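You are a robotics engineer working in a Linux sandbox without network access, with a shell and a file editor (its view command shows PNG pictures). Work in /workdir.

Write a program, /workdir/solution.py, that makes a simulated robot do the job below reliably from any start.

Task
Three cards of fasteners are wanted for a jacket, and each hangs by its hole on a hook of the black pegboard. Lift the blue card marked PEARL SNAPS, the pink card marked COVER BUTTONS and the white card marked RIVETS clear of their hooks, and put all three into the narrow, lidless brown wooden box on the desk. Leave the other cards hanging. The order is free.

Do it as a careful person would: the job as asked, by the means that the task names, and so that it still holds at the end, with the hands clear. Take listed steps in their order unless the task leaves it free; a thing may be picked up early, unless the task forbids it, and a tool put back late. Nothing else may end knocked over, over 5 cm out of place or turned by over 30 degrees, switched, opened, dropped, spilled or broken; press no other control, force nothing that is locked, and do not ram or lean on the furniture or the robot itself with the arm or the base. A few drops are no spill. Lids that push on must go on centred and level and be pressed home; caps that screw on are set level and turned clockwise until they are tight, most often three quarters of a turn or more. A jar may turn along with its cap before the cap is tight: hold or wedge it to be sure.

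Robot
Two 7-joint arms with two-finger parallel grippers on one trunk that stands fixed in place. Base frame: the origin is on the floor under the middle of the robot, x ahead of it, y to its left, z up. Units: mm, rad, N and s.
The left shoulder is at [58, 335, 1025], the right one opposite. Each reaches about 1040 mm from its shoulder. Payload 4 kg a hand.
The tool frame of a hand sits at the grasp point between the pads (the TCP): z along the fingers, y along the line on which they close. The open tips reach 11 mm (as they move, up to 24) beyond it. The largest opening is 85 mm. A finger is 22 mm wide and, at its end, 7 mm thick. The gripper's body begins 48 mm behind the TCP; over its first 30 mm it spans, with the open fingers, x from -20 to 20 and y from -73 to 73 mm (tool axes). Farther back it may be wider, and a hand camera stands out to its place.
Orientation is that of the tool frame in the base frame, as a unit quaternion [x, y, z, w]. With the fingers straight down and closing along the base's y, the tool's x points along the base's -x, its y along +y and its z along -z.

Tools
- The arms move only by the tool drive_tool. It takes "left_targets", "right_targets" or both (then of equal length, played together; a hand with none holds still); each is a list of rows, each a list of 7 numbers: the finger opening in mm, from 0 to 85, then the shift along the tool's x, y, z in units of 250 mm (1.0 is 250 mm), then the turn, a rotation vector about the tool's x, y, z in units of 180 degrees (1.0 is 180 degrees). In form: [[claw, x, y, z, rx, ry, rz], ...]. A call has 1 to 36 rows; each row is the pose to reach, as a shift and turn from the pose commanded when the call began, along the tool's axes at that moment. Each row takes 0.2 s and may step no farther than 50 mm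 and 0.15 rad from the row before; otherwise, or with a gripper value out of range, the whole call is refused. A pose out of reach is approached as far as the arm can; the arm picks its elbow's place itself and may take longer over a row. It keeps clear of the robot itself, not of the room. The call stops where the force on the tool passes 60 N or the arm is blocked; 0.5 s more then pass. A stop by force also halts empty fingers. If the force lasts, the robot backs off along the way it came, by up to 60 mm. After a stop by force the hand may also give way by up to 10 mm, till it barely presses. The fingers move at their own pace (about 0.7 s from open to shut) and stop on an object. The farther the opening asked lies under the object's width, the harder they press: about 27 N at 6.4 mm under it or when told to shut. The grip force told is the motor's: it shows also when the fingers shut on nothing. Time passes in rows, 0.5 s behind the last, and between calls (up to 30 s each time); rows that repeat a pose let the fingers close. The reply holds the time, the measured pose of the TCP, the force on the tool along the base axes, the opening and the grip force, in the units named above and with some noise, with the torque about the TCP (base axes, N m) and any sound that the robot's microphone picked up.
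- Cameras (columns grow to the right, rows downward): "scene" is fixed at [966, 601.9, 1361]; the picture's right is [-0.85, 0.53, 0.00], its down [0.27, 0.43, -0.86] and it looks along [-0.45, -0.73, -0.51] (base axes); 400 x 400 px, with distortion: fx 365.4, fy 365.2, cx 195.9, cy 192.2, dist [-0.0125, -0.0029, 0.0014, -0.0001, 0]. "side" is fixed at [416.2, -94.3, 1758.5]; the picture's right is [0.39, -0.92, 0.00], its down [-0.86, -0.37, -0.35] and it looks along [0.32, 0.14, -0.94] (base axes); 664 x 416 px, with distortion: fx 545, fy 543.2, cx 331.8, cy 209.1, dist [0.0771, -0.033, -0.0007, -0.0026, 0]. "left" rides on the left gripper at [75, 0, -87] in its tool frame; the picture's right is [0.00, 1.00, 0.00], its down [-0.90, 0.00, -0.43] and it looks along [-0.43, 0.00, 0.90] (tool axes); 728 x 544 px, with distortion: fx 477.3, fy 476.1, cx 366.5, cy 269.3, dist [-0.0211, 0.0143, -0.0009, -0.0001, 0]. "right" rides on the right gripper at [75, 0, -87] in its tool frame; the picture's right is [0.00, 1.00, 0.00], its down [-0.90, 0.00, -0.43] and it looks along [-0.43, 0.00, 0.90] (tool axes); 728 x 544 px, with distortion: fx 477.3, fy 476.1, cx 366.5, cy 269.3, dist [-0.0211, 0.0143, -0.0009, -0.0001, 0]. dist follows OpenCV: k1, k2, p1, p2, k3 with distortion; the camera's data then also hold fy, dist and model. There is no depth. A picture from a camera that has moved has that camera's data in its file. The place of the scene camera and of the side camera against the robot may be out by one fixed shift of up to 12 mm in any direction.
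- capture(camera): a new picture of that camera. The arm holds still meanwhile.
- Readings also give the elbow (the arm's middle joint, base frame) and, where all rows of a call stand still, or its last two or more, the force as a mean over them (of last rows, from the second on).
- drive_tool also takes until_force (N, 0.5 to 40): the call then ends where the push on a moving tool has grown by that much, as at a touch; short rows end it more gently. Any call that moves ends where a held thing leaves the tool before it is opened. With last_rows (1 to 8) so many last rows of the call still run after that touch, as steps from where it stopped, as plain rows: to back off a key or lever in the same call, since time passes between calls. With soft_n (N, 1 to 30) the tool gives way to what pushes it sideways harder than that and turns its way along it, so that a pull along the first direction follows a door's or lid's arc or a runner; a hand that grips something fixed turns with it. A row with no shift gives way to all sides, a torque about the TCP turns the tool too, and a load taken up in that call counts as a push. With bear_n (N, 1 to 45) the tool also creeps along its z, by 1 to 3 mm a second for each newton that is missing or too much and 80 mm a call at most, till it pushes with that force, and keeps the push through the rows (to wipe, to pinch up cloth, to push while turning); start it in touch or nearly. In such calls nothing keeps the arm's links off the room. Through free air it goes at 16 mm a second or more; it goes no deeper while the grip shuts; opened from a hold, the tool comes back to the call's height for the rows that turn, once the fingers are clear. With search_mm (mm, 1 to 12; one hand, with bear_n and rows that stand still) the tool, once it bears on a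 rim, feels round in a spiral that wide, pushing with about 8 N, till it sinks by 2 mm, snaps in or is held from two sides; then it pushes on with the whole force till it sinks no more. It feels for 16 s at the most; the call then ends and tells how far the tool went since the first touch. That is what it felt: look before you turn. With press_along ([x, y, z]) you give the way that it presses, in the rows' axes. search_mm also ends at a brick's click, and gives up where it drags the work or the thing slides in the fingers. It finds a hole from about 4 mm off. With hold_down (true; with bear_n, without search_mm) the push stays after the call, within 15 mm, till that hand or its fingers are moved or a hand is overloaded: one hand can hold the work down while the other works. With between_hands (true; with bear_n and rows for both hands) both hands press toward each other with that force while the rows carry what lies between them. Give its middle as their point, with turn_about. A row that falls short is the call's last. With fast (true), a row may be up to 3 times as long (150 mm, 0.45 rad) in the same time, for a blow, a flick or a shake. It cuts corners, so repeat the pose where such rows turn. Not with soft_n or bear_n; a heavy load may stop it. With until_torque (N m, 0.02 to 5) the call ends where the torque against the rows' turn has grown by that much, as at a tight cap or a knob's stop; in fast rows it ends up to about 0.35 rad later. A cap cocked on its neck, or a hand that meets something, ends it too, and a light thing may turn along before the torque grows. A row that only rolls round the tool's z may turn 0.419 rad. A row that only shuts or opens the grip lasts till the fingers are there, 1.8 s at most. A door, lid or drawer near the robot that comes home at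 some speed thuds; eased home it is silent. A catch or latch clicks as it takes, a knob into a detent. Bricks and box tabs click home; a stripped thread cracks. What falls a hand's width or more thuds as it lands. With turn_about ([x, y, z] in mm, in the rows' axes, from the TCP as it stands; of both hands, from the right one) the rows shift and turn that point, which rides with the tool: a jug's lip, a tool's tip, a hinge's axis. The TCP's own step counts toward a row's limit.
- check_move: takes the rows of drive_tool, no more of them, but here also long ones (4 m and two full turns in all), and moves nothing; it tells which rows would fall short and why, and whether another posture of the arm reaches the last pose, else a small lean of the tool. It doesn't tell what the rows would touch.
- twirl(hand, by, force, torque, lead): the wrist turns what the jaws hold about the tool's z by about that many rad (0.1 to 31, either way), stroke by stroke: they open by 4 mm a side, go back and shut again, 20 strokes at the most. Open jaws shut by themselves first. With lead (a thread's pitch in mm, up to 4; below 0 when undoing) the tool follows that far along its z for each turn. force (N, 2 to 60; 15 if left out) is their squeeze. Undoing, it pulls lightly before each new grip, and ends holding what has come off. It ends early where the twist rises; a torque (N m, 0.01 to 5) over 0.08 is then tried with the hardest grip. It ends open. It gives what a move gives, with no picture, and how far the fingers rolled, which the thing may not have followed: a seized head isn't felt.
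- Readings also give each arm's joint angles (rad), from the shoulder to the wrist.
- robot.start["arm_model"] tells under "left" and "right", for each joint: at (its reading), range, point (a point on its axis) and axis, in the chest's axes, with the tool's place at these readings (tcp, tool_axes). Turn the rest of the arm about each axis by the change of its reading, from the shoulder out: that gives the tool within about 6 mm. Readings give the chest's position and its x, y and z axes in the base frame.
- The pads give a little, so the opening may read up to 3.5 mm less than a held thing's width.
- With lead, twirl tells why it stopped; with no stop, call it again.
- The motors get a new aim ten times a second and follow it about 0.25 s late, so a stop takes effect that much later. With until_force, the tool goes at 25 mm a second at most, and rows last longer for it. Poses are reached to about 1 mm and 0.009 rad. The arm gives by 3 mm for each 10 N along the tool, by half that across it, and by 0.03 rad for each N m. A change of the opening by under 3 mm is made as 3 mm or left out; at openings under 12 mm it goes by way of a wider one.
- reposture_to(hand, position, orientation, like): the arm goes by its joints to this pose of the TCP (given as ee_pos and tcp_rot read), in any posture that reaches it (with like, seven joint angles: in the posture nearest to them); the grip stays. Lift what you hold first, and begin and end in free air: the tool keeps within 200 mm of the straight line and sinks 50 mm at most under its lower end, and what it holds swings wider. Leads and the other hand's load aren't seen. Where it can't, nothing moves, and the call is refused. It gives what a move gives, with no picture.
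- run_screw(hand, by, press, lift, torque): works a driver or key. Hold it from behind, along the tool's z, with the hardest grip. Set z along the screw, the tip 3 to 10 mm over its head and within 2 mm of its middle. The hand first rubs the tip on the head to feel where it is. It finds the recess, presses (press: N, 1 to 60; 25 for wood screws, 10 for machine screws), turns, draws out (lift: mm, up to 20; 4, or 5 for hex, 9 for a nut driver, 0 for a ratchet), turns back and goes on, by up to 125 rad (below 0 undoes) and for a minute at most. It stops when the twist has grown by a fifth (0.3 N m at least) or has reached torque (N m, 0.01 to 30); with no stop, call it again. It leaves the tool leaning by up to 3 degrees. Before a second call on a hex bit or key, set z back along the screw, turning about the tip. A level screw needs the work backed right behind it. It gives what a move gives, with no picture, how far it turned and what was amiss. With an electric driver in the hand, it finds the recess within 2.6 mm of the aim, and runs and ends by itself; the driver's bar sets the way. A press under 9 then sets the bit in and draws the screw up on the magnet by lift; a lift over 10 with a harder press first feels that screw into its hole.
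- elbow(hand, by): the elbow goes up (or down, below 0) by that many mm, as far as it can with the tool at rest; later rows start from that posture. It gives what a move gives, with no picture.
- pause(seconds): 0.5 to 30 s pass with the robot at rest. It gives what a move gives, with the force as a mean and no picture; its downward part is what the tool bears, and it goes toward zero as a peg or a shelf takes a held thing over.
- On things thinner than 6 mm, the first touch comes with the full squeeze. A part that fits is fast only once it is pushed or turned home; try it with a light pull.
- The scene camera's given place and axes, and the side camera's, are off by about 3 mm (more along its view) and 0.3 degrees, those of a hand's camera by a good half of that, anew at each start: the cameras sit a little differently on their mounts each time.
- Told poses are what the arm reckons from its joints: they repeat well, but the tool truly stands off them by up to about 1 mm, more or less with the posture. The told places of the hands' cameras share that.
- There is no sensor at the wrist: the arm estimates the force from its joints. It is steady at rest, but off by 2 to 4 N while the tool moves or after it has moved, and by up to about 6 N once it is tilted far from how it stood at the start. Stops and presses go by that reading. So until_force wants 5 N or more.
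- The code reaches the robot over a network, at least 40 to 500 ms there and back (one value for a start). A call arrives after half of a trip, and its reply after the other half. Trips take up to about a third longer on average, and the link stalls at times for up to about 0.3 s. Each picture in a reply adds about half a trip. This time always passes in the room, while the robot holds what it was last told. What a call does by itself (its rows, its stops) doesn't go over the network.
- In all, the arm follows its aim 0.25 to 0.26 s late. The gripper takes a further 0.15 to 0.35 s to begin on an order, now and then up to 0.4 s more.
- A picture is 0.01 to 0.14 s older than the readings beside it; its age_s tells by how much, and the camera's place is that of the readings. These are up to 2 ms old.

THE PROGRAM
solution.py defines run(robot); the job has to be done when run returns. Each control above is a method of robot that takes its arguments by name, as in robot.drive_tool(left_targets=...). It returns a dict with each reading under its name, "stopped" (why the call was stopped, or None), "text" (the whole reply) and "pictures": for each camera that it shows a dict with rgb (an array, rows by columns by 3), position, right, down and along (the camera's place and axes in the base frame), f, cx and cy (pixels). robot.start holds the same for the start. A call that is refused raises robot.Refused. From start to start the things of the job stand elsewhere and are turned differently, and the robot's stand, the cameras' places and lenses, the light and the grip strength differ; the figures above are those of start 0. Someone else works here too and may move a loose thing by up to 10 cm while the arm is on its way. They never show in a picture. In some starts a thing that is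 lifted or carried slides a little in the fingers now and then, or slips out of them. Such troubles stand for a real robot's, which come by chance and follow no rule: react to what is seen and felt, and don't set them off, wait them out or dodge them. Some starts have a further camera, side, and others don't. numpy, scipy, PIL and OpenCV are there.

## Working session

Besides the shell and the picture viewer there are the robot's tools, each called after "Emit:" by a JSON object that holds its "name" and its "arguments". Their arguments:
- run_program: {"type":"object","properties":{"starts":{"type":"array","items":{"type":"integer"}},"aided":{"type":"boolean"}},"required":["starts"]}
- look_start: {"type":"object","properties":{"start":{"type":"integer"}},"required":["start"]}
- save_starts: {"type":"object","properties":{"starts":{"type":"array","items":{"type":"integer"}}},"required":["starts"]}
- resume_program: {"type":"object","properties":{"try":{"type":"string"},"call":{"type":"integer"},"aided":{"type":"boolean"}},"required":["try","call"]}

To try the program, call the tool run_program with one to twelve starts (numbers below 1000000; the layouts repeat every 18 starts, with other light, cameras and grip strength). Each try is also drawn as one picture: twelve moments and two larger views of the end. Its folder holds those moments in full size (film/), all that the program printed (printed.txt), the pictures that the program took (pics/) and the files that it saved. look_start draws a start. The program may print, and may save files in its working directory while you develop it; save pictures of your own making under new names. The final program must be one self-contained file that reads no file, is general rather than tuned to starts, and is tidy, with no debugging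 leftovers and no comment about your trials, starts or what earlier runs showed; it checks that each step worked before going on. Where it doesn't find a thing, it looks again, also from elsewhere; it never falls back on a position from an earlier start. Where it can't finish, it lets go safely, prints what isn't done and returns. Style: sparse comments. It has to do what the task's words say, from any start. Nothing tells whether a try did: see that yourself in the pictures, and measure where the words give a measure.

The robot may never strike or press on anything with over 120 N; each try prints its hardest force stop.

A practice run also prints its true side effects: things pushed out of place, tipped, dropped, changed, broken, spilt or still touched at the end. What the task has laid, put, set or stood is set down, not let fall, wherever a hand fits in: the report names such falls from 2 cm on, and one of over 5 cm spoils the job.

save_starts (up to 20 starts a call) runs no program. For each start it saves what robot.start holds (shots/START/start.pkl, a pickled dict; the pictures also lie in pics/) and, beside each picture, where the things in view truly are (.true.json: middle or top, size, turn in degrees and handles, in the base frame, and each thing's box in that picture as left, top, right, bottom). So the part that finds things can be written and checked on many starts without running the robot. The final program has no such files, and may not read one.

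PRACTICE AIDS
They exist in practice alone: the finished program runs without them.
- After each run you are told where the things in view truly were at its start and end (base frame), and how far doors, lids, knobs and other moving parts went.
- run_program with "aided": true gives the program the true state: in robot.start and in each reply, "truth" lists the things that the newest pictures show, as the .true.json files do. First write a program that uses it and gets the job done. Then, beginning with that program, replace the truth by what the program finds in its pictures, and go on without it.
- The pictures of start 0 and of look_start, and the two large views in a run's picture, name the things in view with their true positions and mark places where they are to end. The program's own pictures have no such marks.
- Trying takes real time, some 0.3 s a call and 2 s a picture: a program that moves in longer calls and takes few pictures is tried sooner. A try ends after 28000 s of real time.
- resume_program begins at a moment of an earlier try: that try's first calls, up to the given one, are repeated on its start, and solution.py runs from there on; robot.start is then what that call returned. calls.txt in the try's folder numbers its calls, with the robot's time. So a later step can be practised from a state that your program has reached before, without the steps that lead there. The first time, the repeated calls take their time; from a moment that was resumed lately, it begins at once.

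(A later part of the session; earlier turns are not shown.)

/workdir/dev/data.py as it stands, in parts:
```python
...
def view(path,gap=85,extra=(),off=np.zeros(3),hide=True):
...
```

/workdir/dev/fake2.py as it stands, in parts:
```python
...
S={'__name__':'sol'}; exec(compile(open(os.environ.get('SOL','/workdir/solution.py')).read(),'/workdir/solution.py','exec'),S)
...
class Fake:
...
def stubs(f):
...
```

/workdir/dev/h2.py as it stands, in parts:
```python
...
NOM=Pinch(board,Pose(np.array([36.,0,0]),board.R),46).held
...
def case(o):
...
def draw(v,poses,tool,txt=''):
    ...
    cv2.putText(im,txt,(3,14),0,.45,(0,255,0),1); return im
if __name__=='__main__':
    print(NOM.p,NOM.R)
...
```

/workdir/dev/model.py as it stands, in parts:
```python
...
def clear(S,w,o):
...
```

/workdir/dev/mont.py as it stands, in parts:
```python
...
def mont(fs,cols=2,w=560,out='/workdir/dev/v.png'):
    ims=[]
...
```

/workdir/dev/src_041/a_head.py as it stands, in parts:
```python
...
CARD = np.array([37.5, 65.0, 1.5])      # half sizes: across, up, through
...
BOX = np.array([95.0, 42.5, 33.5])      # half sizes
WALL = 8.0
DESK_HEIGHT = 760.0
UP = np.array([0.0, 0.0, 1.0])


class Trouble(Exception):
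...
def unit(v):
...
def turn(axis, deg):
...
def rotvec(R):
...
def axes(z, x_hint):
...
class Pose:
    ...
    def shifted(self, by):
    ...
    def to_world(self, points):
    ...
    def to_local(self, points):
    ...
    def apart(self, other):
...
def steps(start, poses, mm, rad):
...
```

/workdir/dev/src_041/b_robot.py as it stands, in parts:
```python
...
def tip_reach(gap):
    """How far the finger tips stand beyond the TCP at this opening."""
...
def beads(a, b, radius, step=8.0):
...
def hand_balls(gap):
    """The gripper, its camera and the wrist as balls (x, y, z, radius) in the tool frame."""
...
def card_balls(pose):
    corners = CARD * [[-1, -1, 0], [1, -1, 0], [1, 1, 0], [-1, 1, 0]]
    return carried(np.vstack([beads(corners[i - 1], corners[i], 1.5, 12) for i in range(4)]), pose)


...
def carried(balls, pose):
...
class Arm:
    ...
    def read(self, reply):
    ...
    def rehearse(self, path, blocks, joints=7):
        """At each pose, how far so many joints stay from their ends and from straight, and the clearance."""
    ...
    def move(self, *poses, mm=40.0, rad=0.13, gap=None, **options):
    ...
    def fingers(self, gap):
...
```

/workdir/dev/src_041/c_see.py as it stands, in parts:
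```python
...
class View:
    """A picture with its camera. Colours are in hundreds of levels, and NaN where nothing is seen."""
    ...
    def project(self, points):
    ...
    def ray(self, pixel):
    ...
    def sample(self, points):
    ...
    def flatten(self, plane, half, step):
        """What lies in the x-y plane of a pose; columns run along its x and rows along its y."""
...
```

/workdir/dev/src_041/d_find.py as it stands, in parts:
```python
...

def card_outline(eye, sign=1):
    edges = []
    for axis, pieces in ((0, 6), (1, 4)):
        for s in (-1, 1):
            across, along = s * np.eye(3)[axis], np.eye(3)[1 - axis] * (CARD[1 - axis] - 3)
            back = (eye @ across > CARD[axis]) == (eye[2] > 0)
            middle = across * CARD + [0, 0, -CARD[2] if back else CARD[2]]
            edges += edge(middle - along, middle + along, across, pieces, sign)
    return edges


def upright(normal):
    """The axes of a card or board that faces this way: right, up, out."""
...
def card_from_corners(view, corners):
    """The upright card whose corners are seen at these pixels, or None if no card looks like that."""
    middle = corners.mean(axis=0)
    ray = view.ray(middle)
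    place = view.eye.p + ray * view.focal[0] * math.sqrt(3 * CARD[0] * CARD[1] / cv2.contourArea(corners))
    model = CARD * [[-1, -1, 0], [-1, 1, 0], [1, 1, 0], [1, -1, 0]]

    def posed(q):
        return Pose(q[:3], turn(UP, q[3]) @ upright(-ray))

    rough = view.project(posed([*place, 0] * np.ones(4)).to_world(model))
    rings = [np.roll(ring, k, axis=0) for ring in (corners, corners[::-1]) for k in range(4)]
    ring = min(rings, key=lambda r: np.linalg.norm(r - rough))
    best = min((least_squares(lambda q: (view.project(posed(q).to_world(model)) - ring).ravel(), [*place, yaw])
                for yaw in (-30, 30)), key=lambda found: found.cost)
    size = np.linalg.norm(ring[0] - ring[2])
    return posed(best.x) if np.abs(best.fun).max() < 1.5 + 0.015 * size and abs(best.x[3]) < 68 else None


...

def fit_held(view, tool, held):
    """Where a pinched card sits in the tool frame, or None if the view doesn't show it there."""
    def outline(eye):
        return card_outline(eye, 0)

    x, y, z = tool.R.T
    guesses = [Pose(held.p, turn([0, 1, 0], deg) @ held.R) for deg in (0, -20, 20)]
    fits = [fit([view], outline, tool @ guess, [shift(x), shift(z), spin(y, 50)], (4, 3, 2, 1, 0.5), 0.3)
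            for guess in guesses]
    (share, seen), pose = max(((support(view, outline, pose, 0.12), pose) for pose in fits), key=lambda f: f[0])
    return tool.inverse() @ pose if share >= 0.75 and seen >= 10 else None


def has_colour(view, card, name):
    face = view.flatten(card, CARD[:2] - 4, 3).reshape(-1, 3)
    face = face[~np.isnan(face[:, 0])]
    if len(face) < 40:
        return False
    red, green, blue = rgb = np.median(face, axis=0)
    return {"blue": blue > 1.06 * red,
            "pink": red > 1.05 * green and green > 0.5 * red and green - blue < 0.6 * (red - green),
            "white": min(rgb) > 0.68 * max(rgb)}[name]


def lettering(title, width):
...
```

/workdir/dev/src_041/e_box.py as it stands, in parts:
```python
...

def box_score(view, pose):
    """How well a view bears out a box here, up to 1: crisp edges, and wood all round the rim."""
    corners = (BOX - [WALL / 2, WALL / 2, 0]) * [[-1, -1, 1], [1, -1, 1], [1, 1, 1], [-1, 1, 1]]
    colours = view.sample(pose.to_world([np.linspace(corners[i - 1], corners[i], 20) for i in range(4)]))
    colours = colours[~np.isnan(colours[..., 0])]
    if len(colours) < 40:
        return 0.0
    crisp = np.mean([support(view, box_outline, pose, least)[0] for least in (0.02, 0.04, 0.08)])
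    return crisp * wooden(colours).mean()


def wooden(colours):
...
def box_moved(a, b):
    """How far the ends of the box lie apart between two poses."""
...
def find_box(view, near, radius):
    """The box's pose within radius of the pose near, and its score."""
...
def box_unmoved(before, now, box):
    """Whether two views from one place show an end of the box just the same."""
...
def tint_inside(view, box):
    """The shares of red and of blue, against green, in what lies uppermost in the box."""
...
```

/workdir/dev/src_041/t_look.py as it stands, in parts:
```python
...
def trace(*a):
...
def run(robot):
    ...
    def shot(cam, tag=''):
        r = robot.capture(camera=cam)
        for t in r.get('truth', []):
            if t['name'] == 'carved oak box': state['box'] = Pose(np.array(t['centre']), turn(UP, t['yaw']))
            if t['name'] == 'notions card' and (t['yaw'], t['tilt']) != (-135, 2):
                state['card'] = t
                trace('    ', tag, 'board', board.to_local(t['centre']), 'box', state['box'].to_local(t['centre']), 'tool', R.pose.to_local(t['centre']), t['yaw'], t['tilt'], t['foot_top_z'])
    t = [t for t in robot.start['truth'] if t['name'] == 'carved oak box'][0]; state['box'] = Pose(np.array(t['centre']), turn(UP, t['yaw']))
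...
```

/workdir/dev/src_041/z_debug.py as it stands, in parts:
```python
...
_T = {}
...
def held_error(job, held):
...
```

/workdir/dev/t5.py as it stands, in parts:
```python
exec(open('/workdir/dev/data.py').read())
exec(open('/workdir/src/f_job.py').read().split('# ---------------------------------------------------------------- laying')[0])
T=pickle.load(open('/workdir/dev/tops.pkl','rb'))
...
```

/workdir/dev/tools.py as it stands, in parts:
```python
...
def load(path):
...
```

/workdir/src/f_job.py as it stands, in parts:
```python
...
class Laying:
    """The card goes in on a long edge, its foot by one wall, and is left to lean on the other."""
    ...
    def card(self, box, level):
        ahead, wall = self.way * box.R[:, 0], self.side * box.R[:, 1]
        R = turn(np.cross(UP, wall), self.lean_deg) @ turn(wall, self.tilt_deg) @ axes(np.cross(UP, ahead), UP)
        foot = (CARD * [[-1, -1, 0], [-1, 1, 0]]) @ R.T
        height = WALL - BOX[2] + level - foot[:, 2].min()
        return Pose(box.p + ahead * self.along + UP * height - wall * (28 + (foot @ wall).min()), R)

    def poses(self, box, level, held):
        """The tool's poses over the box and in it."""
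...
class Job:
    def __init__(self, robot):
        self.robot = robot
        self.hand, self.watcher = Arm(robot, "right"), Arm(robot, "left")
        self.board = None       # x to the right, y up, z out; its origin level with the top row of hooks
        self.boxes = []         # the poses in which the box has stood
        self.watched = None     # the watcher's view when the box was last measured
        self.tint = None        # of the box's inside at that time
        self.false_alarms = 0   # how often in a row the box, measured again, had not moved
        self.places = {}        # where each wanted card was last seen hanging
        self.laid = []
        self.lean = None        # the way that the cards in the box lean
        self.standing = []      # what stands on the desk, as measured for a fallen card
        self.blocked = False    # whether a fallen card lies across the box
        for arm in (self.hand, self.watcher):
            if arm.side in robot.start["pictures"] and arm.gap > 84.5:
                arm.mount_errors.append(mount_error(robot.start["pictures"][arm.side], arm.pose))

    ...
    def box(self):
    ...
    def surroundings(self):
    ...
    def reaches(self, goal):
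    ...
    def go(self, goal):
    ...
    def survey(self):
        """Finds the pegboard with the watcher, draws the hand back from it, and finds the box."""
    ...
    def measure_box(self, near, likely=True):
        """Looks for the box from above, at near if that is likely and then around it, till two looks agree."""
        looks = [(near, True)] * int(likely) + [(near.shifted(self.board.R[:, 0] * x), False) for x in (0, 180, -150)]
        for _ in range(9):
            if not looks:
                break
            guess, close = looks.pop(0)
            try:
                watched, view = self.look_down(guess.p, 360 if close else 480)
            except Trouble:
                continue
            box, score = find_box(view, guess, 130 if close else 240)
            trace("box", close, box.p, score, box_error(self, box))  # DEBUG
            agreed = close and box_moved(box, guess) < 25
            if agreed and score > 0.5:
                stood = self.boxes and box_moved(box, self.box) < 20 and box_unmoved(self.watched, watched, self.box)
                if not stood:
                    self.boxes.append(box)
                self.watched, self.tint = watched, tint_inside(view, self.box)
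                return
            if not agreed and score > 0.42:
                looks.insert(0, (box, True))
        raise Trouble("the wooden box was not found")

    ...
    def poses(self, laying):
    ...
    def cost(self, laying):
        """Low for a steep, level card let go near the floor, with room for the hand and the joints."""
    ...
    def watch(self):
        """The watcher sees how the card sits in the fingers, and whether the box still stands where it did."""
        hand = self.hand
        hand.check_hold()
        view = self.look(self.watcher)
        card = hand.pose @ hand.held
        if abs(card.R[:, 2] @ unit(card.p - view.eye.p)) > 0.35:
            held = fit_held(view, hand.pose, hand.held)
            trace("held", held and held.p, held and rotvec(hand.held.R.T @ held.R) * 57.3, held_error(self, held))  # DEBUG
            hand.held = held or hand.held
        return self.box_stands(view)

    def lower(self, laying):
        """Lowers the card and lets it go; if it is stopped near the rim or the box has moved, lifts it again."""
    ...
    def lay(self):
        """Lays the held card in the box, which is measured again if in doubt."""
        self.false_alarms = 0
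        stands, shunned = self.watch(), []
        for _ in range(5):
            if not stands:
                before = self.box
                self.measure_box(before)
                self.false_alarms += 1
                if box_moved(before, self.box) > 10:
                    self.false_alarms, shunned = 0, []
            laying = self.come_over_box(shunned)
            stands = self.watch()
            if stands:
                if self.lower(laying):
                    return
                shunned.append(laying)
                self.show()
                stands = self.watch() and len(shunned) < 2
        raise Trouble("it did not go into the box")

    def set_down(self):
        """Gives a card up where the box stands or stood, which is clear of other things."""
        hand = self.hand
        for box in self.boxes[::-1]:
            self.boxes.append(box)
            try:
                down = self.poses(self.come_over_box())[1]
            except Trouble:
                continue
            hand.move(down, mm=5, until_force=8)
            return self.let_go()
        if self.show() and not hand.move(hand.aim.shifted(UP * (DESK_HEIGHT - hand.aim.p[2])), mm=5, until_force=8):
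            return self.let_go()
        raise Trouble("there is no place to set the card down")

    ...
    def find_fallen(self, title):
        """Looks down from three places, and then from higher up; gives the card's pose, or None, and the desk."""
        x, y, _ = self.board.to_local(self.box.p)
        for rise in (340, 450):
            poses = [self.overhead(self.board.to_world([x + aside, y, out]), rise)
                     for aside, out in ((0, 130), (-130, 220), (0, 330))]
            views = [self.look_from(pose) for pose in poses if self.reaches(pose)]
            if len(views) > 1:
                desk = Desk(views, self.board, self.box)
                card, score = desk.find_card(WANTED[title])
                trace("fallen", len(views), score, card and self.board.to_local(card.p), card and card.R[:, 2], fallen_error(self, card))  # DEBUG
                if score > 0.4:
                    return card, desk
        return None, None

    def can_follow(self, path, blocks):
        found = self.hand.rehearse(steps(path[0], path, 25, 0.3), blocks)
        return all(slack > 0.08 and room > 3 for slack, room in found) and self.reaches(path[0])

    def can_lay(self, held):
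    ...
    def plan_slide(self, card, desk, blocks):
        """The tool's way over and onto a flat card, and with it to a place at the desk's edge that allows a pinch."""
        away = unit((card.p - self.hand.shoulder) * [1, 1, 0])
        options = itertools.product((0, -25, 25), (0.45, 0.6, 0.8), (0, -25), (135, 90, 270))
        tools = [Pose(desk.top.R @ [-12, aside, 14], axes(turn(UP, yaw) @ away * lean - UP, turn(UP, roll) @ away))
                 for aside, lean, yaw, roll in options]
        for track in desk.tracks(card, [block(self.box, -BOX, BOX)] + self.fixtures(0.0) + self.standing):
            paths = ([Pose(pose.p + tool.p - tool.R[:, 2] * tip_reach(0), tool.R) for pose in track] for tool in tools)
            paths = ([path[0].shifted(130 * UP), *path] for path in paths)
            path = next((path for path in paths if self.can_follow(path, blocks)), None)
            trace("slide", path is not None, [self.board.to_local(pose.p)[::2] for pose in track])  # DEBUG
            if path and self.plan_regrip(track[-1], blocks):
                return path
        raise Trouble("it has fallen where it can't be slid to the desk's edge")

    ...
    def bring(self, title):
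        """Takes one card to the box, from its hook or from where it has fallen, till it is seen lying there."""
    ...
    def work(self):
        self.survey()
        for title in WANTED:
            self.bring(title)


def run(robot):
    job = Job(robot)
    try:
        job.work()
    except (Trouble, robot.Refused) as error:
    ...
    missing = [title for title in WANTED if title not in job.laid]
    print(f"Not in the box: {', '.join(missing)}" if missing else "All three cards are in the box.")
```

View /workdir/dev/v.png

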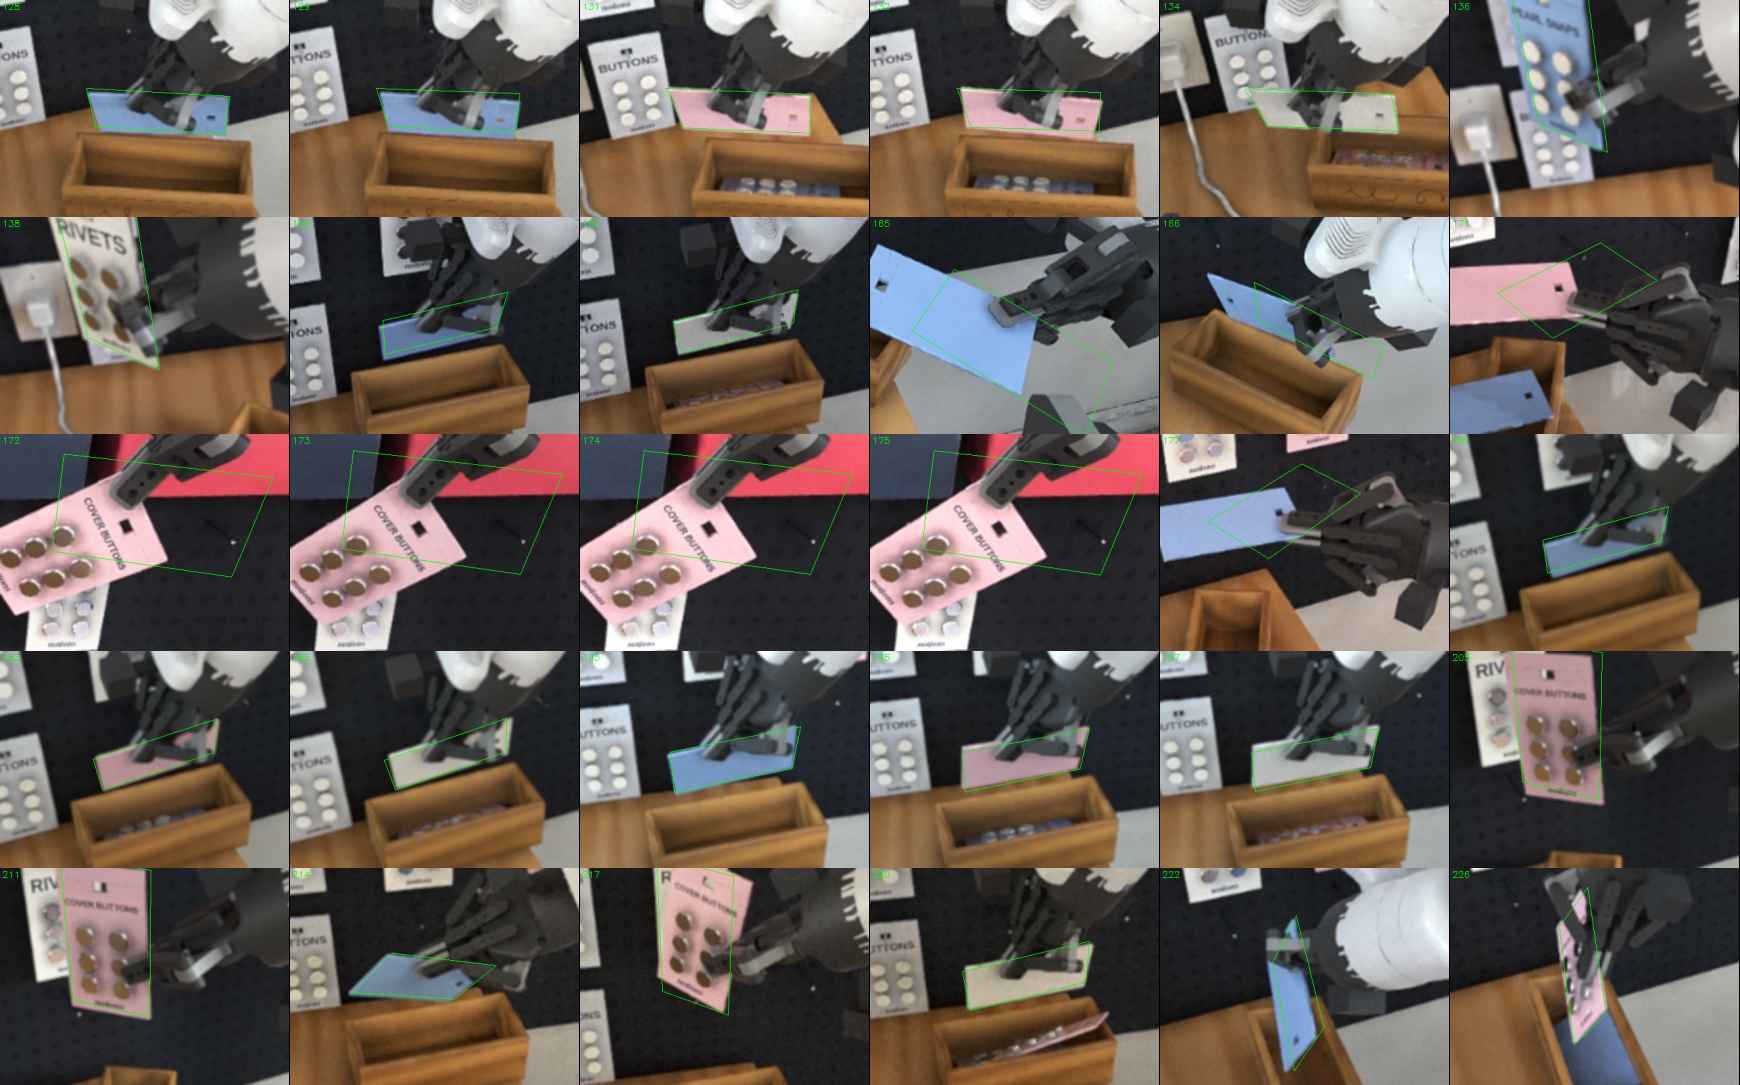

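```bash
cd /workdir; cat > dev/h3.py <<'E'
from h2 import *
def fit2(view, tool, held, LW=0.35, SIG=0.1, B=5):
    colour = np.log(np.nanmedian(view.flatten(tool @ held, CARD[:2] - 8, 3), axis=(0, 1)) + 0.1)
    inset = np.minimum(*np.meshgrid(*(half - np.abs(np.arange(-n, n + 1)) for half, n in zip(CARD, (43, 71)))))
    border = np.float32(np.clip(inset, -1, 1) * (np.abs(inset) < B))
    far = np.hypot(*np.indices((45, 45)) - 22)
    found = []
    for deg in range(-40, 41, 2):
        turned = Pose(np.zeros(3), turn([0, 1, 0], deg)) @ held
        differs = np.log(view.flatten(tool @ turned, (65, 93), 1) + 0.1) - colour
        shade = differs.mean(axis=2, keepdims=True)
        votes = np.nan_to_num(np.clip(2 - np.linalg.norm(differs - (1 - LW) * shade, axis=2) / SIG, -1, 1))
        seen = cv2.matchTemplate(np.abs(votes).astype(np.float32), np.abs(border), cv2.TM_CCORR) / np.abs(border).sum()
        sc = cv2.matchTemplate(votes.astype(np.float32), border, cv2.TM_CCORR) / np.abs(border).sum()
        score = sc - 0.001 * (far + abs(deg))
        _, best, _, (x, y) = cv2.minMaxLoc(score)
        found.append((best, sc[y, x], seen[y, x], deg, turned.shifted(turned.R @ [x - 22, y - 22, 0])))
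    return max(found, key=lambda f: f[0])
if __name__=='__main__':
    ims=[];E=[];E0=[]
    for i,o in enumerate(D):
        if '030_' in o['f']: continue
        v,tool=case(o); best,sc,seen,deg,h=fit2(v,tool,NOM)
        e=(h.p-o['true'])[[0,2]]; c=tool@h; ez=0
        if o['t']: z=c.to_world(CARD*[[-1,-1,0],[1,-1,0],[1,1,0],[-1,1,0]])[:,2]; ez=np.ptp(z)+2-np.ptp(o['t']['foot_top_z'])
        E.append([*e,ez,sc,seen,sc/seen,abs(c.R[:,2]@unit(c.p-v.eye.p))])
        if np.abs(e).max()>5.5 or sc/seen<.55 or abs(ez)>6 or abs(deg)>12:
            print(i,o['f'][14:].replace('/pics',''),e,round(ez),deg,'%.2f %.2f %.2f cos %.2f'%tuple(E[-1][3:]))
            ims.append(draw(v,[(c,(0,255,0))],tool,str(i)))
    np.set_printoptions(precision=2); print(np.percentile(E,[0,5,50,95,100],axis=0))
    mont(ims[-24:],6,290)
E
cd dev; time python3 h3.py
```

```text
38 014_start26/036_left.png [-3.2 -6.4] 0 -2 0.61 0.64 0.96 cos 0.39
40 014_start26/068_left.png [5.9 3.1] 0 4 0.46 0.57 0.81 cos 0.38
42 014_start26/096_left.png [9.2 3.4] 0 12 0.44 0.60 0.73 cos 0.38
44 014_start26/126_left.png [7.5 3.2] 0 6 0.41 0.53 0.78 cos 0.39
58 014_start35/069_left.png [2.9 1.9] 0 0 0.43 0.85 0.51 cos 0.76
63 016_start44/084_left.png [0.5 6.1] 0 0 0.48 0.62 0.77 cos 0.38
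83 017_start103/078_left.png [1.5 6. ] 0 4 0.56 0.83 0.68 cos 0.68
84 017_start103/114_left.png [0.3 6.5] 0 2 0.61 0.81 0.75 cos 0.68
88 017_start105/039_left.png [-0.4  6.6] 0 -2 0.72 0.84 0.86 cos 0.77
89 017_start105/044_left.png [3.1 6.3] 0 0 0.56 0.66 0.85 cos 0.44
90 017_start105/078_left.png [-0.8  6.9] 0 6 0.64 0.82 0.78 cos 0.76
91 017_start105/083_left.png [ 1.5 11.4] 0 8 0.45 0.67 0.67 cos 0.42
92 017_start105/113_left.png [-0.3  6.1] 0 2 0.73 0.86 0.85 cos 0.76
93 017_start105/118_left.png [2.9 8.8] 0 10 0.41 0.68 0.60 cos 0.43
96 017_start106/082_left.png [-0.1  5.6] 0 4 0.43 0.82 0.52 cos 0.74
104 017_start108/043_left.png [-1.6 -6.4] 0 0 0.60 0.62 0.97 cos 0.41
106 017_start108/082_left.png [-5.3 -6.8] 0 6 0.57 0.65 0.88 cos 0.40
136 018_start121/041_left.png [-6.4  5.3] 0 -2 0.32 0.66 0.47 cos 0.61
137 018_start121/092_left.png [-0.8  5.8] 0 2 0.45 0.72 0.62 cos 0.64
138 018_start121/163_left.png [-1.9  8.7] 0 2 0.29 0.63 0.45 cos 0.56
159 027_start1000/044_left.png [-1.6  8.8] -3 0 0.44 0.52 0.85 cos 0.43
161 027_start1000/084_left.png [-0.3  7.5] 3 8 0.49 0.54 0.90 cos 0.44
188 040_start4019/089_left.png [6.  3.9] 2 2 0.52 0.80 0.65 cos 0.78
193 040_start4034/047_left.png [ 6.8 -5.3] -2 -2 0.52 0.54 0.96 cos 0.53
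195 040_start4034/085_left.png [ 6.3 -5. ] 1 2 0.49 0.53 0.92 cos 0.53
197 040_start4034/120_left.png [ 6.7 -5.3] 3 4 0.49 0.53 0.93 cos 0.52
214 044_start5006/058_left.png [ 5.9 -3.5] 0 0 0.54 0.57 0.94 cos 0.43
[[-6.39 -6.77 -2.55  0.29  0.45  0.45  0.38]
 [-3.22 -3.75  0.    0.43  0.53  0.62  0.39]
 [-0.4   1.3   0.    0.64  0.79  0.87  0.75]
 [ 3.47  6.04  2.71  0.81  0.85  0.97  0.8 ]
 [ 9.17 11.44  3.78  0.85  0.86  0.99  0.81]]
real	0m51.079s
user	0m51.055s
sys	0m0.155s
```

View /workdir/dev/v.png

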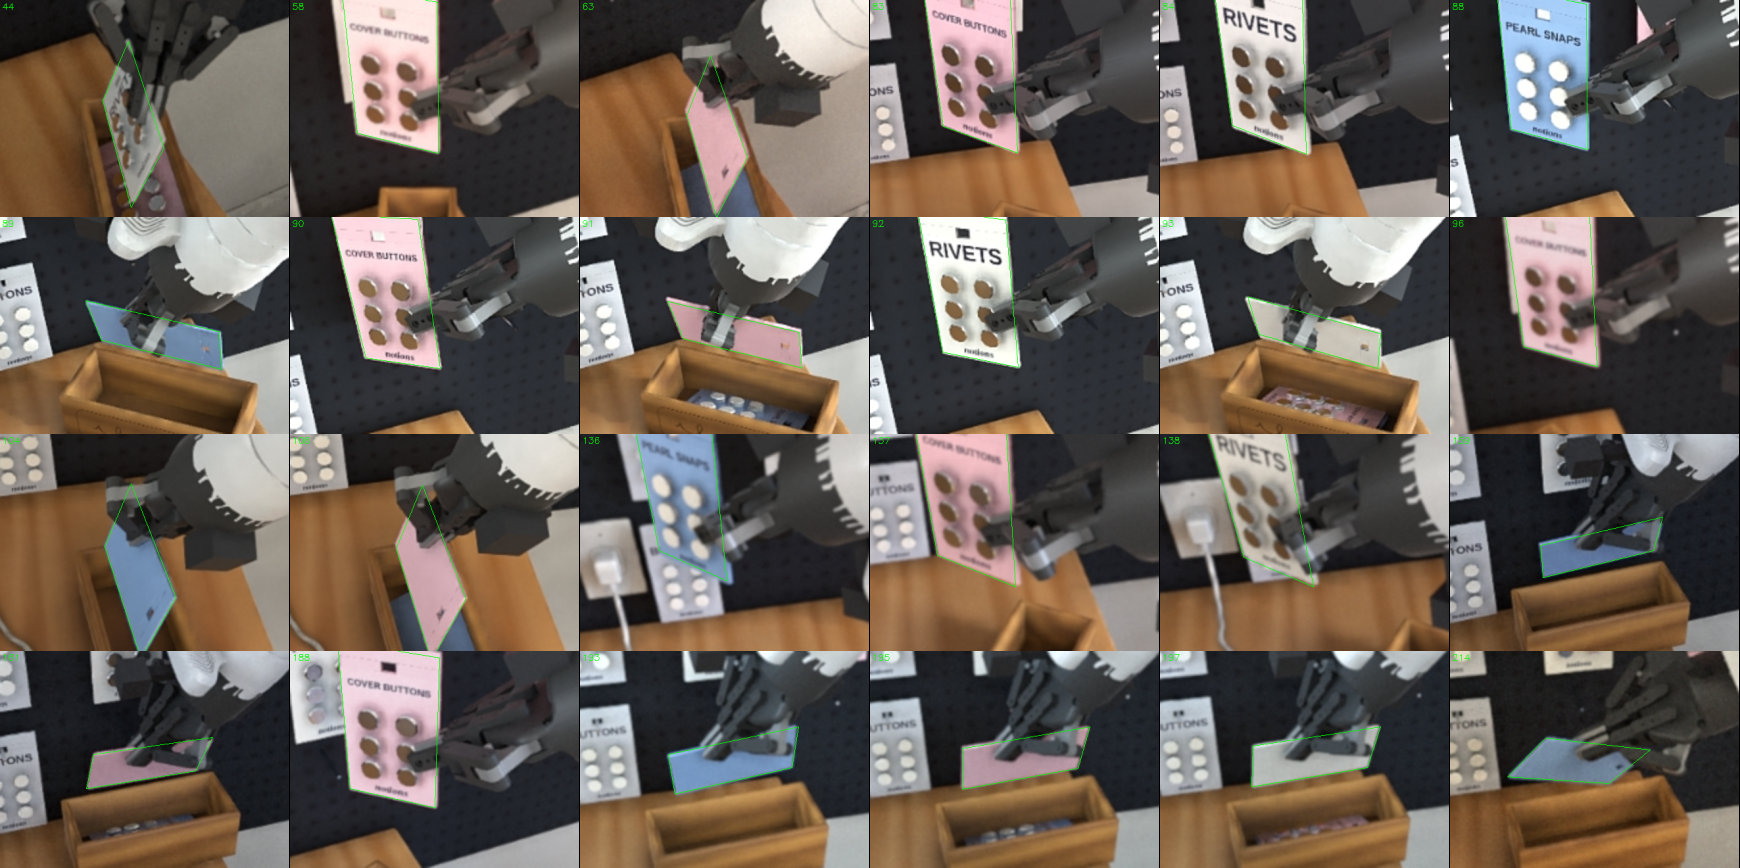

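```bash
cd /workdir; cat > dev/h4.py <<'E'
from h3 import *
rng=np.random.default_rng(1); bad=0;n=0
for i,o in enumerate(D):
    v,tool=case(o)
    if '030_' in o['f']:
        r=fit2(v,tool,NOM); print('neg',i,'%.2f %.2f'%r[1:3],r[4].p,o['true']); continue
    if i%2: continue
    h0=fit2(v,tool,NOM)[4]
    pr=Pose(np.array([*rng.uniform(-14,14,1),0,*rng.uniform(-14,14,1)]),turn([0,1,0],rng.uniform(-32,32)))@h0
    r=fit2(v,tool,pr); d=r[4].apart(h0); n+=1
    if d[0]>4 or d[1]>.09: bad+=1; print(i,np.array([d[0],d[1]*57.3]),'%.2f %.2f'%r[1:3],np.array(pr.apart(h0))*[1,57.3])
print(bad,n)
E
cat > dev/h5.py <<'E'
from h2 import *
import glob
def rim(view,pose):
    corners = (BOX - [WALL / 2, WALL / 2, 0]) * [[-1, -1, 1], [1, -1, 1], [1, 1, 1], [-1, 1, 1]]
    pts=np.vstack([beads(corners[i-1],corners[i],0,3)[:,:3] for i in range(4)])
    c=view.sample(pose.to_world(pts)); c=c[~np.isnan(c[:,0])]
    r,g,b=c.T
    return (~wooden(c)).sum(),((b>.75*g)&(r+b>.8)).sum(),len(c)
R=[];ims=[]
for d in sorted(glob.glob('/workdir/runs/0[1-9]*/')):
    if int(d.split('/')[-2][:3])<17 or 'All three' not in open(d+'printed.txt').read(): continue
    fs=sorted(glob.glob(d+'pics/*_right.png'))[-1:]
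    if '044_start5006' in d: fs.append(d+'pics/131_right.png')
    for f in fs:
        v=View(load(f)); ray=v.eye.R[:,2]; near=Pose(v.eye.p+ray*(793.5-v.eye.p[2])/ray[2],np.eye(3))
        b,s=find_box(v,near,130); r=rim(v,b); R.append(r)
        if r[0]>0 or r[1]>0:
            print(f[14:],'%.2f'%s,r,flush=True); ims.append(draw(v,[],b,f[14:28]))
print(len(R)); mont(ims[-18:],6,290)
E
cd dev; python3 h4.py > /tmp/h4.txt & cd /workdir/dev; time python3 h5.py; wait; cat /tmp/h4.txt
```

```text
017_start114/pics/134_right.png 0.67 (np.int64(0), np.int64(1), 178)
018_start121/pics/195_right.png 0.69 (np.int64(0), np.int64(1), 178)
021_start1002/pics/125_right.png 0.78 (np.int64(2), np.int64(43), 178)
040_start4077/pics/137_right.png 0.79 (np.int64(0), np.int64(1), 178)
044_start5006/pics/164_right.png 0.62 (np.int64(30), np.int64(33), 178)
044_start5006/pics/131_right.png 0.61 (np.int64(15), np.int64(17), 178)
57
neg 16 0.79 0.80 [-28.3   0.   25.8] [-27.4  -1.7  25.4]
neg 34 0.72 0.79 [-30.8   0.   27.7] [-30.2   0.5  26. ]
58 [5.2 5.5] 0.44 0.85 [14.3 18.5]
138 [19.3  2.7] 0.29 0.70 [11.2  6.7]
neg 164 0.77 0.81 [-28.7   0.   30.7] [-29.9  -0.5  31.8]
neg 165 0.31 0.65 [-14.9   0.   34.8] [14.3  1.1 59.5]
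neg 166 0.12 0.48 [-50.9   0.   12.3] [ 9.  -0.  62.4]
neg 167 0.62 0.82 [-27.5   0.   23.6] [-29.   -0.3  26.1]
neg 168 0.82 0.84 [-24.8   0.   22.9] [-26.2   0.6  25.1]
neg 169 0.70 0.78 [-31.4   0.   28.6] [-31.4   0.8  26.3]
neg 170 0.57 0.81 [-26.3   0.   25.5] [-27.8   1.5  23.5]
neg 171 0.11 0.64 [-31.8   0.   25.9] [ 5.   1.1 81.8]
neg 172 0.07 0.83 [-22.6   0.   23.3] [ 2.1 -1.5 82.4]
neg 173 0.07 0.83 [-30.5   0.   26. ] [-7.7 -0.9 84.7]
neg 174 0.07 0.83 [-30.5   0.   26. ] [-7.7 -0.9 84.7]
neg 175 0.07 0.83 [-30.5   0.   26. ] [-7.7 -0.9 84.7]
neg 176 0.77 0.80 [-28.3   0.   25.8] [-30.8   0.1  25.7]
neg 177 0.29 0.63 [-19.8   0.   22.9] [ 2.  -0.3 73.4]
neg 178 0.63 0.84 [-24.9   0.   25.1] [-28.1  -0.1  24.1]
neg 179 0.80 0.84 [-23.9   0.   23.4] [-27.2   1.1  23.1]
2 105
real	1m0.356s
user	1m50.151s
sys	0m6.446s
```

View /workdir/dev/v.png

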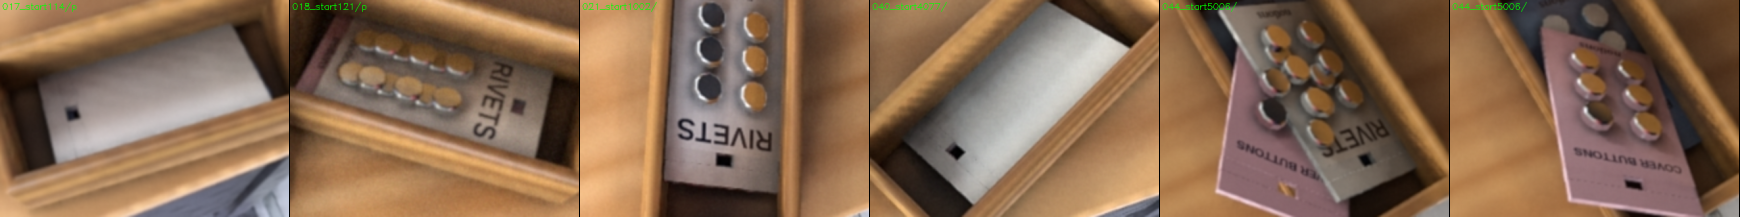

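```bash
cd /workdir; cp -r src dev/src_044; python3 - <<'E'
import re
def sub(f,a,b):
    s=open(f).read(); assert s.count(a)==1,(f,a,s.count(a)); open(f,'w').write(s.replace(a,b))
f='src/d_find.py'; s=open(f).read()
i=s.index('def fit_held'); j=s.index('def has_colour')
s=s[:i]+'''def fit_held(view, tool, held):
    """Where a pinched card sits in the tool frame, going by its colour; held, unless the view clearly differs."""
    face = view.flatten(tool @ held, CARD[:2] - 8, 3).reshape(-1, 3)
    face = face[~np.isnan(face[:, 0])]
    if len(face) < 100 or abs((tool @ held).R[:, 2] @ unit(tool.p - view.eye.p)) < 0.35:
        return held
    half, reach, found = np.array([43, 71]), 22, []
    inset = np.minimum(*np.meshgrid(*(size - np.abs(np.arange(-n, n + 1)) for size, n in zip(CARD, half))))
    border = np.float32(np.clip(inset, -1, 1) * (np.abs(inset) < 5))
    far = np.hypot(*np.indices((2 * reach + 1,) * 2) - reach)
    for deg in range(-40, 41, 2):
        turned = Pose(np.zeros(3), turn([0, 1, 0], deg)) @ held
        differs = np.log((view.flatten(tool @ turned, half + reach, 1) + 0.1) / (np.median(face, axis=0) + 0.1))
        unlike = np.linalg.norm(differs - 0.65 * differs.mean(axis=2, keepdims=True), axis=2)
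        votes = np.float32(np.nan_to_num(np.clip(2 - 10 * unlike, -1, 1)))
        scores = cv2.matchTemplate(votes, border, cv2.TM_CCORR) / np.abs(border).sum() - 0.001 * (far + abs(deg))
        _, score, _, (x, y) = cv2.minMaxLoc(scores)
        found.append((score, turned.shifted(turned.R @ [x - reach, y - reach, 0])))
    score, seen = max(found, key=lambda option: option[0])
    before, now = (view.project((tool @ pose).to_world(CARD * CORNERS)) for pose in (held, seen))
    return seen if score > 0.33 and np.linalg.norm(now - before, axis=1).max() > 3 else held


'''+s[j:]
open(f,'w').write(s)
sub(f,'def card_outline(eye, sign=1):','def card_outline(eye):')
sub(f,'across, pieces, sign)\n    return edges\n\n\ndef upright','across, pieces, 1)\n    return edges\n\n\ndef upright')
sub(f,'''    model = CARD * [[-1, -1, 0], [-1, 1, 0], [1, 1, 0], [1, -1, 0]]
''','''    model = CARD * CORNERS
''')
sub('src/a_head.py','''UP = np.array([0.0, 0.0, 1.0])
''','''UP = np.array([0.0, 0.0, 1.0])
CORNERS = np.array([[-1, -1, 0], [1, -1, 0], [1, 1, 0], [-1, 1, 0]])
''')
sub('src/b_robot.py','corners = CARD * [[-1, -1, 0], [1, -1, 0], [1, 1, 0], [-1, 1, 0]]','corners = CARD * CORNERS')
f='src/e_box.py'
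sub(f,'''def box_score(view, pose):
    """How well a view bears out a box here, up to 1: crisp edges, and wood all round the rim."""
    corners = (BOX - [WALL / 2, WALL / 2, 0]) * [[-1, -1, 1], [1, -1, 1], [1, 1, 1], [-1, 1, 1]]
    colours = view.sample(pose.to_world([np.linspace(corners[i - 1], corners[i], 20) for i in range(4)]))
    colours = colours''','''def rim_colours(view, box):
    """The colours along the tops of the walls: the end at -x, a side, the end at +x, the other side."""
    corners = (BOX - WALL / 2) * CORNERS + UP * BOX[2]
    return view.sample(box.to_world([np.linspace(corners[i - 1], corners[i], 20) for i in range(4)]))


def covered_end(view, box):
    """The level way from the box's middle to an end on which something lies, or None."""
    ends = rim_colours(view, box)[::2]
    shares = (~wooden(ends) & ~np.isnan(ends[..., 0])).mean(axis=1)
    return box.R[:, 0] * (2 * np.argmax(shares) - 1) if shares.max() > 0.22 else None


def box_score(view, pose):
    """How well a view bears out a box here, up to 1: crisp edges, and wood all round the rim."""
    colours = rim_colours(view, pose)
    colours = colours''')
f='src/f_job.py'
sub(f,'''        self.tint = None        # of the box's inside at that time
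''','''        self.tint = None        # of the box's inside at that time
        self.propped = None     # the end of the box on which a card rested at that time
''')
sub(f,'''            if agreed and score > 0.5:
                stood = self.boxes and box_moved(box, self.box) < 20 and box_unmoved(self.watched, watched, self.box)
                if not stood:
                    self.boxes.append(box)
                self.watched, self.tint = watched, tint_inside(view, self.box)
                return
''','''            stood = self.boxes and box_moved(box, self.box) < 20 and box_unmoved(self.watched, watched, self.box)
            if agreed and score > (0.35 if stood else 0.5):
                if not stood:
                    self.boxes.append(box)
                self.watched, self.tint, self.propped = watched, tint_inside(view, self.box), covered_end(view, box)
                return
''')
sub(f,'''        card = hand.pose @ hand.held
        if abs(card.R[:, 2] @ unit(card.p - view.eye.p)) > 0.35:
            held = fit_held(view, hand.pose, hand.held)
            trace("held", held and held.p, held and rotvec(hand.held.R.T @ held.R) * 57.3, held_error(self, held))  # DEBUG
            hand.held = held or hand.held
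''','''        was = hand.held  # DEBUG
        hand.held = fit_held(view, hand.pose, hand.held)
        trace("held", "same" if was is hand.held else rotvec(was.R.T @ hand.held.R) * 57.3, hand.held.p, held_error(self, was))  # DEBUG
''')
sub(f,'''            if stands:
                if self.lower(laying):''','''            if stands and math.isfinite(self.cost(laying)):
                if self.lower(laying):''')
sub(f,'''    def set_down(self):''','''    def pointings(self, spot, leans):
        """Tool axes with the fingers down at a spot, and leaning away from the shoulder."""
        away = unit((spot - self.hand.shoulder) * [1, 1, 0])
        return [axes(turn(UP, yaw) @ away * lean - UP, turn(UP, roll) @ away)
                for lean, yaw, roll in itertools.product(leans, (0, -25), (135, 90, 270))]

    def can_follow(self, path, blocks):
        found = self.hand.rehearse(steps(path[0], path, 25, 0.3), blocks)
        return all(slack > 0.08 and room > 3 for slack, room in found) and self.reaches(path[0])

    def tuck_in(self):
        """Pushes a card that rests on an end of the box inward with the shut fingers, so that it drops."""
        hand = self.hand
        hand.fingers(0)
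        for R, start in itertools.product(self.pointings(self.box.p, (0.15, 0.3, 0.45, 0.6, 0.8)), (35, 20)):
            balls = carried(hand_balls(0), Pose(np.zeros(3), R))
            tip = balls[np.argmin(balls[:, 2] - balls[:, 3])]
            rim = self.box.p + self.propped * BOX[0] + UP * (BOX[2] + 3.5 + tip[3] - tip[2])
            path = [Pose(rim - R[:, 2] * [1, 1, 0] * tip_reach(0) + self.propped * out + UP * up, R)
                    for out, up in ((start, 100), (start, 0), (-18, 0), (-18, 100))]
            if self.can_follow(path, self.surroundings()):
                trace("tuck", self.propped, start, R[:, 2], R[:, 0])  # DEBUG
                self.go(path[0])
                hand.move(*path[1:3], mm=5, until_force=8)
                hand.move(hand.aim.shifted(100 * UP), mm=20)
                break
        hand.fingers(85)
        self.measure_box(self.box)

    def set_down(self):''')
sub(f,'''        return None, None

    def can_follow(self, path, blocks):
        found = self.hand.rehearse(steps(path[0], path, 25, 0.3), blocks)
        return all(slack > 0.08 and room > 3 for slack, room in found) and self.reaches(path[0])
''','''        return None, None
''')
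sub(f,'''        away = unit((card.p - self.hand.shoulder) * [1, 1, 0])
        options = itertools.product((0, -25, 25), (0.45, 0.6, 0.8), (0, -25), (135, 90, 270))
        tools = [Pose(desk.top.R @ [-12, aside, 14], axes(turn(UP, yaw) @ away * lean - UP, turn(UP, roll) @ away))
                 for aside, lean, yaw, roll in options]
''','''        tools = [Pose(desk.top.R @ [-12, aside, 14], R)
                 for aside in (0, -25, 25) for R in self.pointings(card.p, (0.45, 0.6, 0.8))]
''')
sub(f,'''            self.bring(title)

''','''            self.bring(title)
            for _ in range(2):
                if self.propped is not None:
                    self.tuck_in()

''')
sub(f,'''    print(f"Not in the box: {', '.join(missing)}" if missing else "All three cards are in the box.")''',
'''    if missing:
        print(f"Not in the box: {', '.join(missing)}")
    if job.propped is not None:
        print("A card rests with one end on the rim of the box.")
    elif not missing:
        print("All three cards are in the box.")''')
sub(f,'foot = (CARD * [[-1, -1, 0], [-1, 1, 0]]) @ R.T','foot = (CARD * CORNERS[::3]) @ R.T')
E
python3 build.py; python3 dev/lint.py; grep -n "inside, flat" -A6 src/f_job.py
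```

```text
unused var finger_outline _eye
unused var note_truth job
unused var box_error job
unused var card_error plane
unused var held_error held
long 256 191
long 333 128
long 1125 168
long 1222 136
long 1330 146
long 1395 185
long 1480 152
long 1485 161
long 1489 129
long 1497 129
1510 lines True True
529:            inside, flat = np.all(np.abs(place) < BOX - 15), card.p[2] < DESK_HEIGHT + 12
530-            self.blocked = not inside and not flat and np.all(np.abs(place[:2]) < BOX[:2])
531-            if inside:
532-                self.lean = -card.R[:, 2] * np.sign(card.R[2, 2])
533-                return
534-            if flat:
535-                card = Pose(card.p + UP * (DESK_HEIGHT + CARD[2] - card.p[2]), axes(UP, card.R[:, 0]))
```

```bash
cd /workdir; python3 - <<'E'
def sub(f,a,b):
    s=open(f).read(); assert s.count(a)==1,(f,a,s.count(a)); open(f,'w').write(s.replace(a,b))
f='src/f_job.py'
sub(f,'''            tip = balls[np.argmin(balls[:, 2] - balls[:, 3])]
            rim = self.box.p + self.propped * BOX[0] + UP * (BOX[2] + 3.5 + tip[3] - tip[2])
            path = [Pose(rim - R[:, 2] * [1, 1, 0] * tip_reach(0) + self.propped * out + UP * up, R)
                    for out, up in ((start, 100), (start, 0), (-18, 0), (-18, 100))]
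''','''            tip = [*R[:2, 2] * tip_reach(0), (balls[:, 2] - balls[:, 3]).min()]
            path = [Pose(self.box.p + self.propped * (BOX[0] + out) + UP * (BOX[2] + up) - tip, R)
                    for out, up in ((start, 100), (start, 3.5), (-18, 3.5), (-18, 100))]
''')
sub(f,'np.all(np.abs(place) < BOX - 15)','np.all(np.abs(place) < BOX - [15, 15, 6])')
E
cat > dev/hack5.py <<'E'


# dev only: each card is let go with one end on the rim
_best0 = Job.best_laying
def _best(self, shunned=()):
    over, want = (8, 16, 22)[len(self.laid) % 3], (1, -1, 1)[len(self.laid) % 3]
    options = []
    for way, side, lean, tilt in itertools.product((1, -1), (1, -1), (26, 32), (-33, 33)):
        l = Laying(way, side, lean, tilt, 0)
        c = self.box.to_local(l.card(self.box, 4).to_world(CARD * CORNERS[::3]))
        x = c[np.argmax(c[:, 2]), 0]
        l.along = way * (np.sign(x) * (87 + over) - x)
        options.append((self.cost(l) + 60 * (np.sign(x) != want), l))
    options = sorted((o for o in options if math.isfinite(o[0])), key=lambda o: o[0])
    return next((l for _, l in options if self.reaches(self.poses(l)[0])), None) or _best0(self, shunned)
Job.best_laying = _best
_measure0 = Job.measure_box
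def _measure(self, *a, **k):
    _measure0(self, *a, **k)
    trace('propped', self.propped, [(t['centre'], t['foot_top_z']) for t in _T['all'] if t['name'] == 'notions card' and t['centre'][2] < 850 and np.linalg.norm(t['centre'] - self.box.p) < 100])
Job.measure_box = _measure
E
python3 build.py; cat > dev/h6.py <<'E'
# can the tuck be planned at both ends of the box, in all layouts?
from fake2 import *
def go(i):
    out=[]; S['trace']=lambda *a: out.append(a)
    f=Fake(i); stubs(f); job=S['Job'](f); job.survey(); res=[]
    for e in (1,-1):
        job.propped=e*job.box.R[:,0]; out.clear(); job.tuck_in(); t=[a for a in out if a[0]=='tuck']
        res.append((t[0][2],round(float(np.hypot(*t[0][3][:2])),2),round(float(t[0][3]@t[0][1]),2)) if t else None)
    print(i,res,{k:v for k,v in f.least.items() if k in('sew','board','lim','tray','mach')},flush=True)
for i in map(int,sys.argv[1:]): go(i)
E
cd dev; python3 h6.py 0 1 2 3 4 5 6 7 8 > /tmp/a.txt & cd /workdir/dev; python3 h6.py 9 10 11 12 13 14 15 16 17 >/tmp/b.txt; wait; cat /tmp/a.txt /tmp/b.txt
```

```text
0 [(35, 0.51, 0.16), (35, 0.29, -0.09)] {'sew': -22, 'mach': 61, 'board': 100, 'tray': 44, 'lim': (0.47, 4)}
1 [(20, 0.51, 0.17), (35, 0.29, 0.03)] {'sew': 35, 'mach': 90, 'board': 57, 'tray': 20, 'lim': (0.48, 6)}
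2 [(20, 0.62, 0.54), (35, 0.29, -0.25)] {'sew': 114, 'mach': 104, 'board': 99, 'tray': 39, 'lim': (0.36, 4)}
3 [(35, 0.29, 0.12), (35, 0.15, -0.06)] {'sew': 0, 'mach': 100, 'board': 68, 'tray': 10, 'lim': (0.36, 4)}
4 [(35, 0.29, 0.02), (20, 0.41, 0.15)] {'sew': 25, 'mach': 76, 'board': 61, 'tray': 16, 'lim': (0.41, 4)}
5 [(35, 0.15, -0.09), (20, 0.29, 0.18)] {'sew': 32, 'mach': 60, 'board': 42, 'tray': 0, 'lim': (0.44, 6)}
6 [(35, 0.15, -0.04), (20, 0.51, 0.35)] {'sew': 44, 'mach': 91, 'board': 66, 'tray': 26, 'lim': (0.45, 4)}
7 [(35, 0.41, 0.21), (20, 0.51, -0.05)] {'sew': 71, 'mach': 88, 'board': 42, 'tray': 22, 'lim': (0.33, 6)}
8 [(35, 0.15, -0.0), (35, 0.15, 0.0)] {'sew': -22, 'mach': 66, 'board': 99, 'tray': 26, 'lim': (0.42, 6)}
9 [(35, 0.15, -0.11), (35, 0.41, 0.3)] {'sew': -1, 'mach': 98, 'board': 126, 'tray': 59, 'lim': (0.5, 6)}
10 [(20, 0.51, 0.45), (35, 0.29, -0.17)] {'sew': 181, 'mach': 87, 'board': 61, 'tray': 11, 'lim': (0.41, 4)}
11 [(20, 0.41, 0.32), (35, 0.15, -0.07)] {'sew': 37, 'mach': 91, 'board': 68, 'tray': 22, 'lim': (0.5, 4)}
12 [(35, 0.15, -0.15), (35, 0.51, 0.51)] {'sew': 114, 'mach': 91, 'board': 87, 'tray': 47, 'lim': (0.41, 4)}
13 [(20, 0.41, 0.11), (35, 0.29, -0.08)] {'sew': -7, 'mach': 26, 'board': 126, 'tray': 58, 'lim': (0.35, 4)}
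14 [(35, 0.15, -0.01), (35, 0.29, 0.02)] {'sew': 17, 'mach': 68, 'board': 70, 'tray': 2, 'lim': (0.51, 4)}
15 [(35, 0.15, -0.14), (20, 0.51, 0.49)] {'sew': 95, 'mach': 91, 'board': 70, 'tray': 21, 'lim': (0.44, 4)}
16 [(20, 0.62, 0.45), (35, 0.15, -0.11)] {'sew': 62, 'mach': 91, 'board': 55, 'tray': 12, 'lim': (0.49, 4)}
17 [(35, 0.29, 0.01), None] {'sew': 43, 'mach': 88, 'board': 41, 'tray': 58, 'lim': (0.34, 6)}
```

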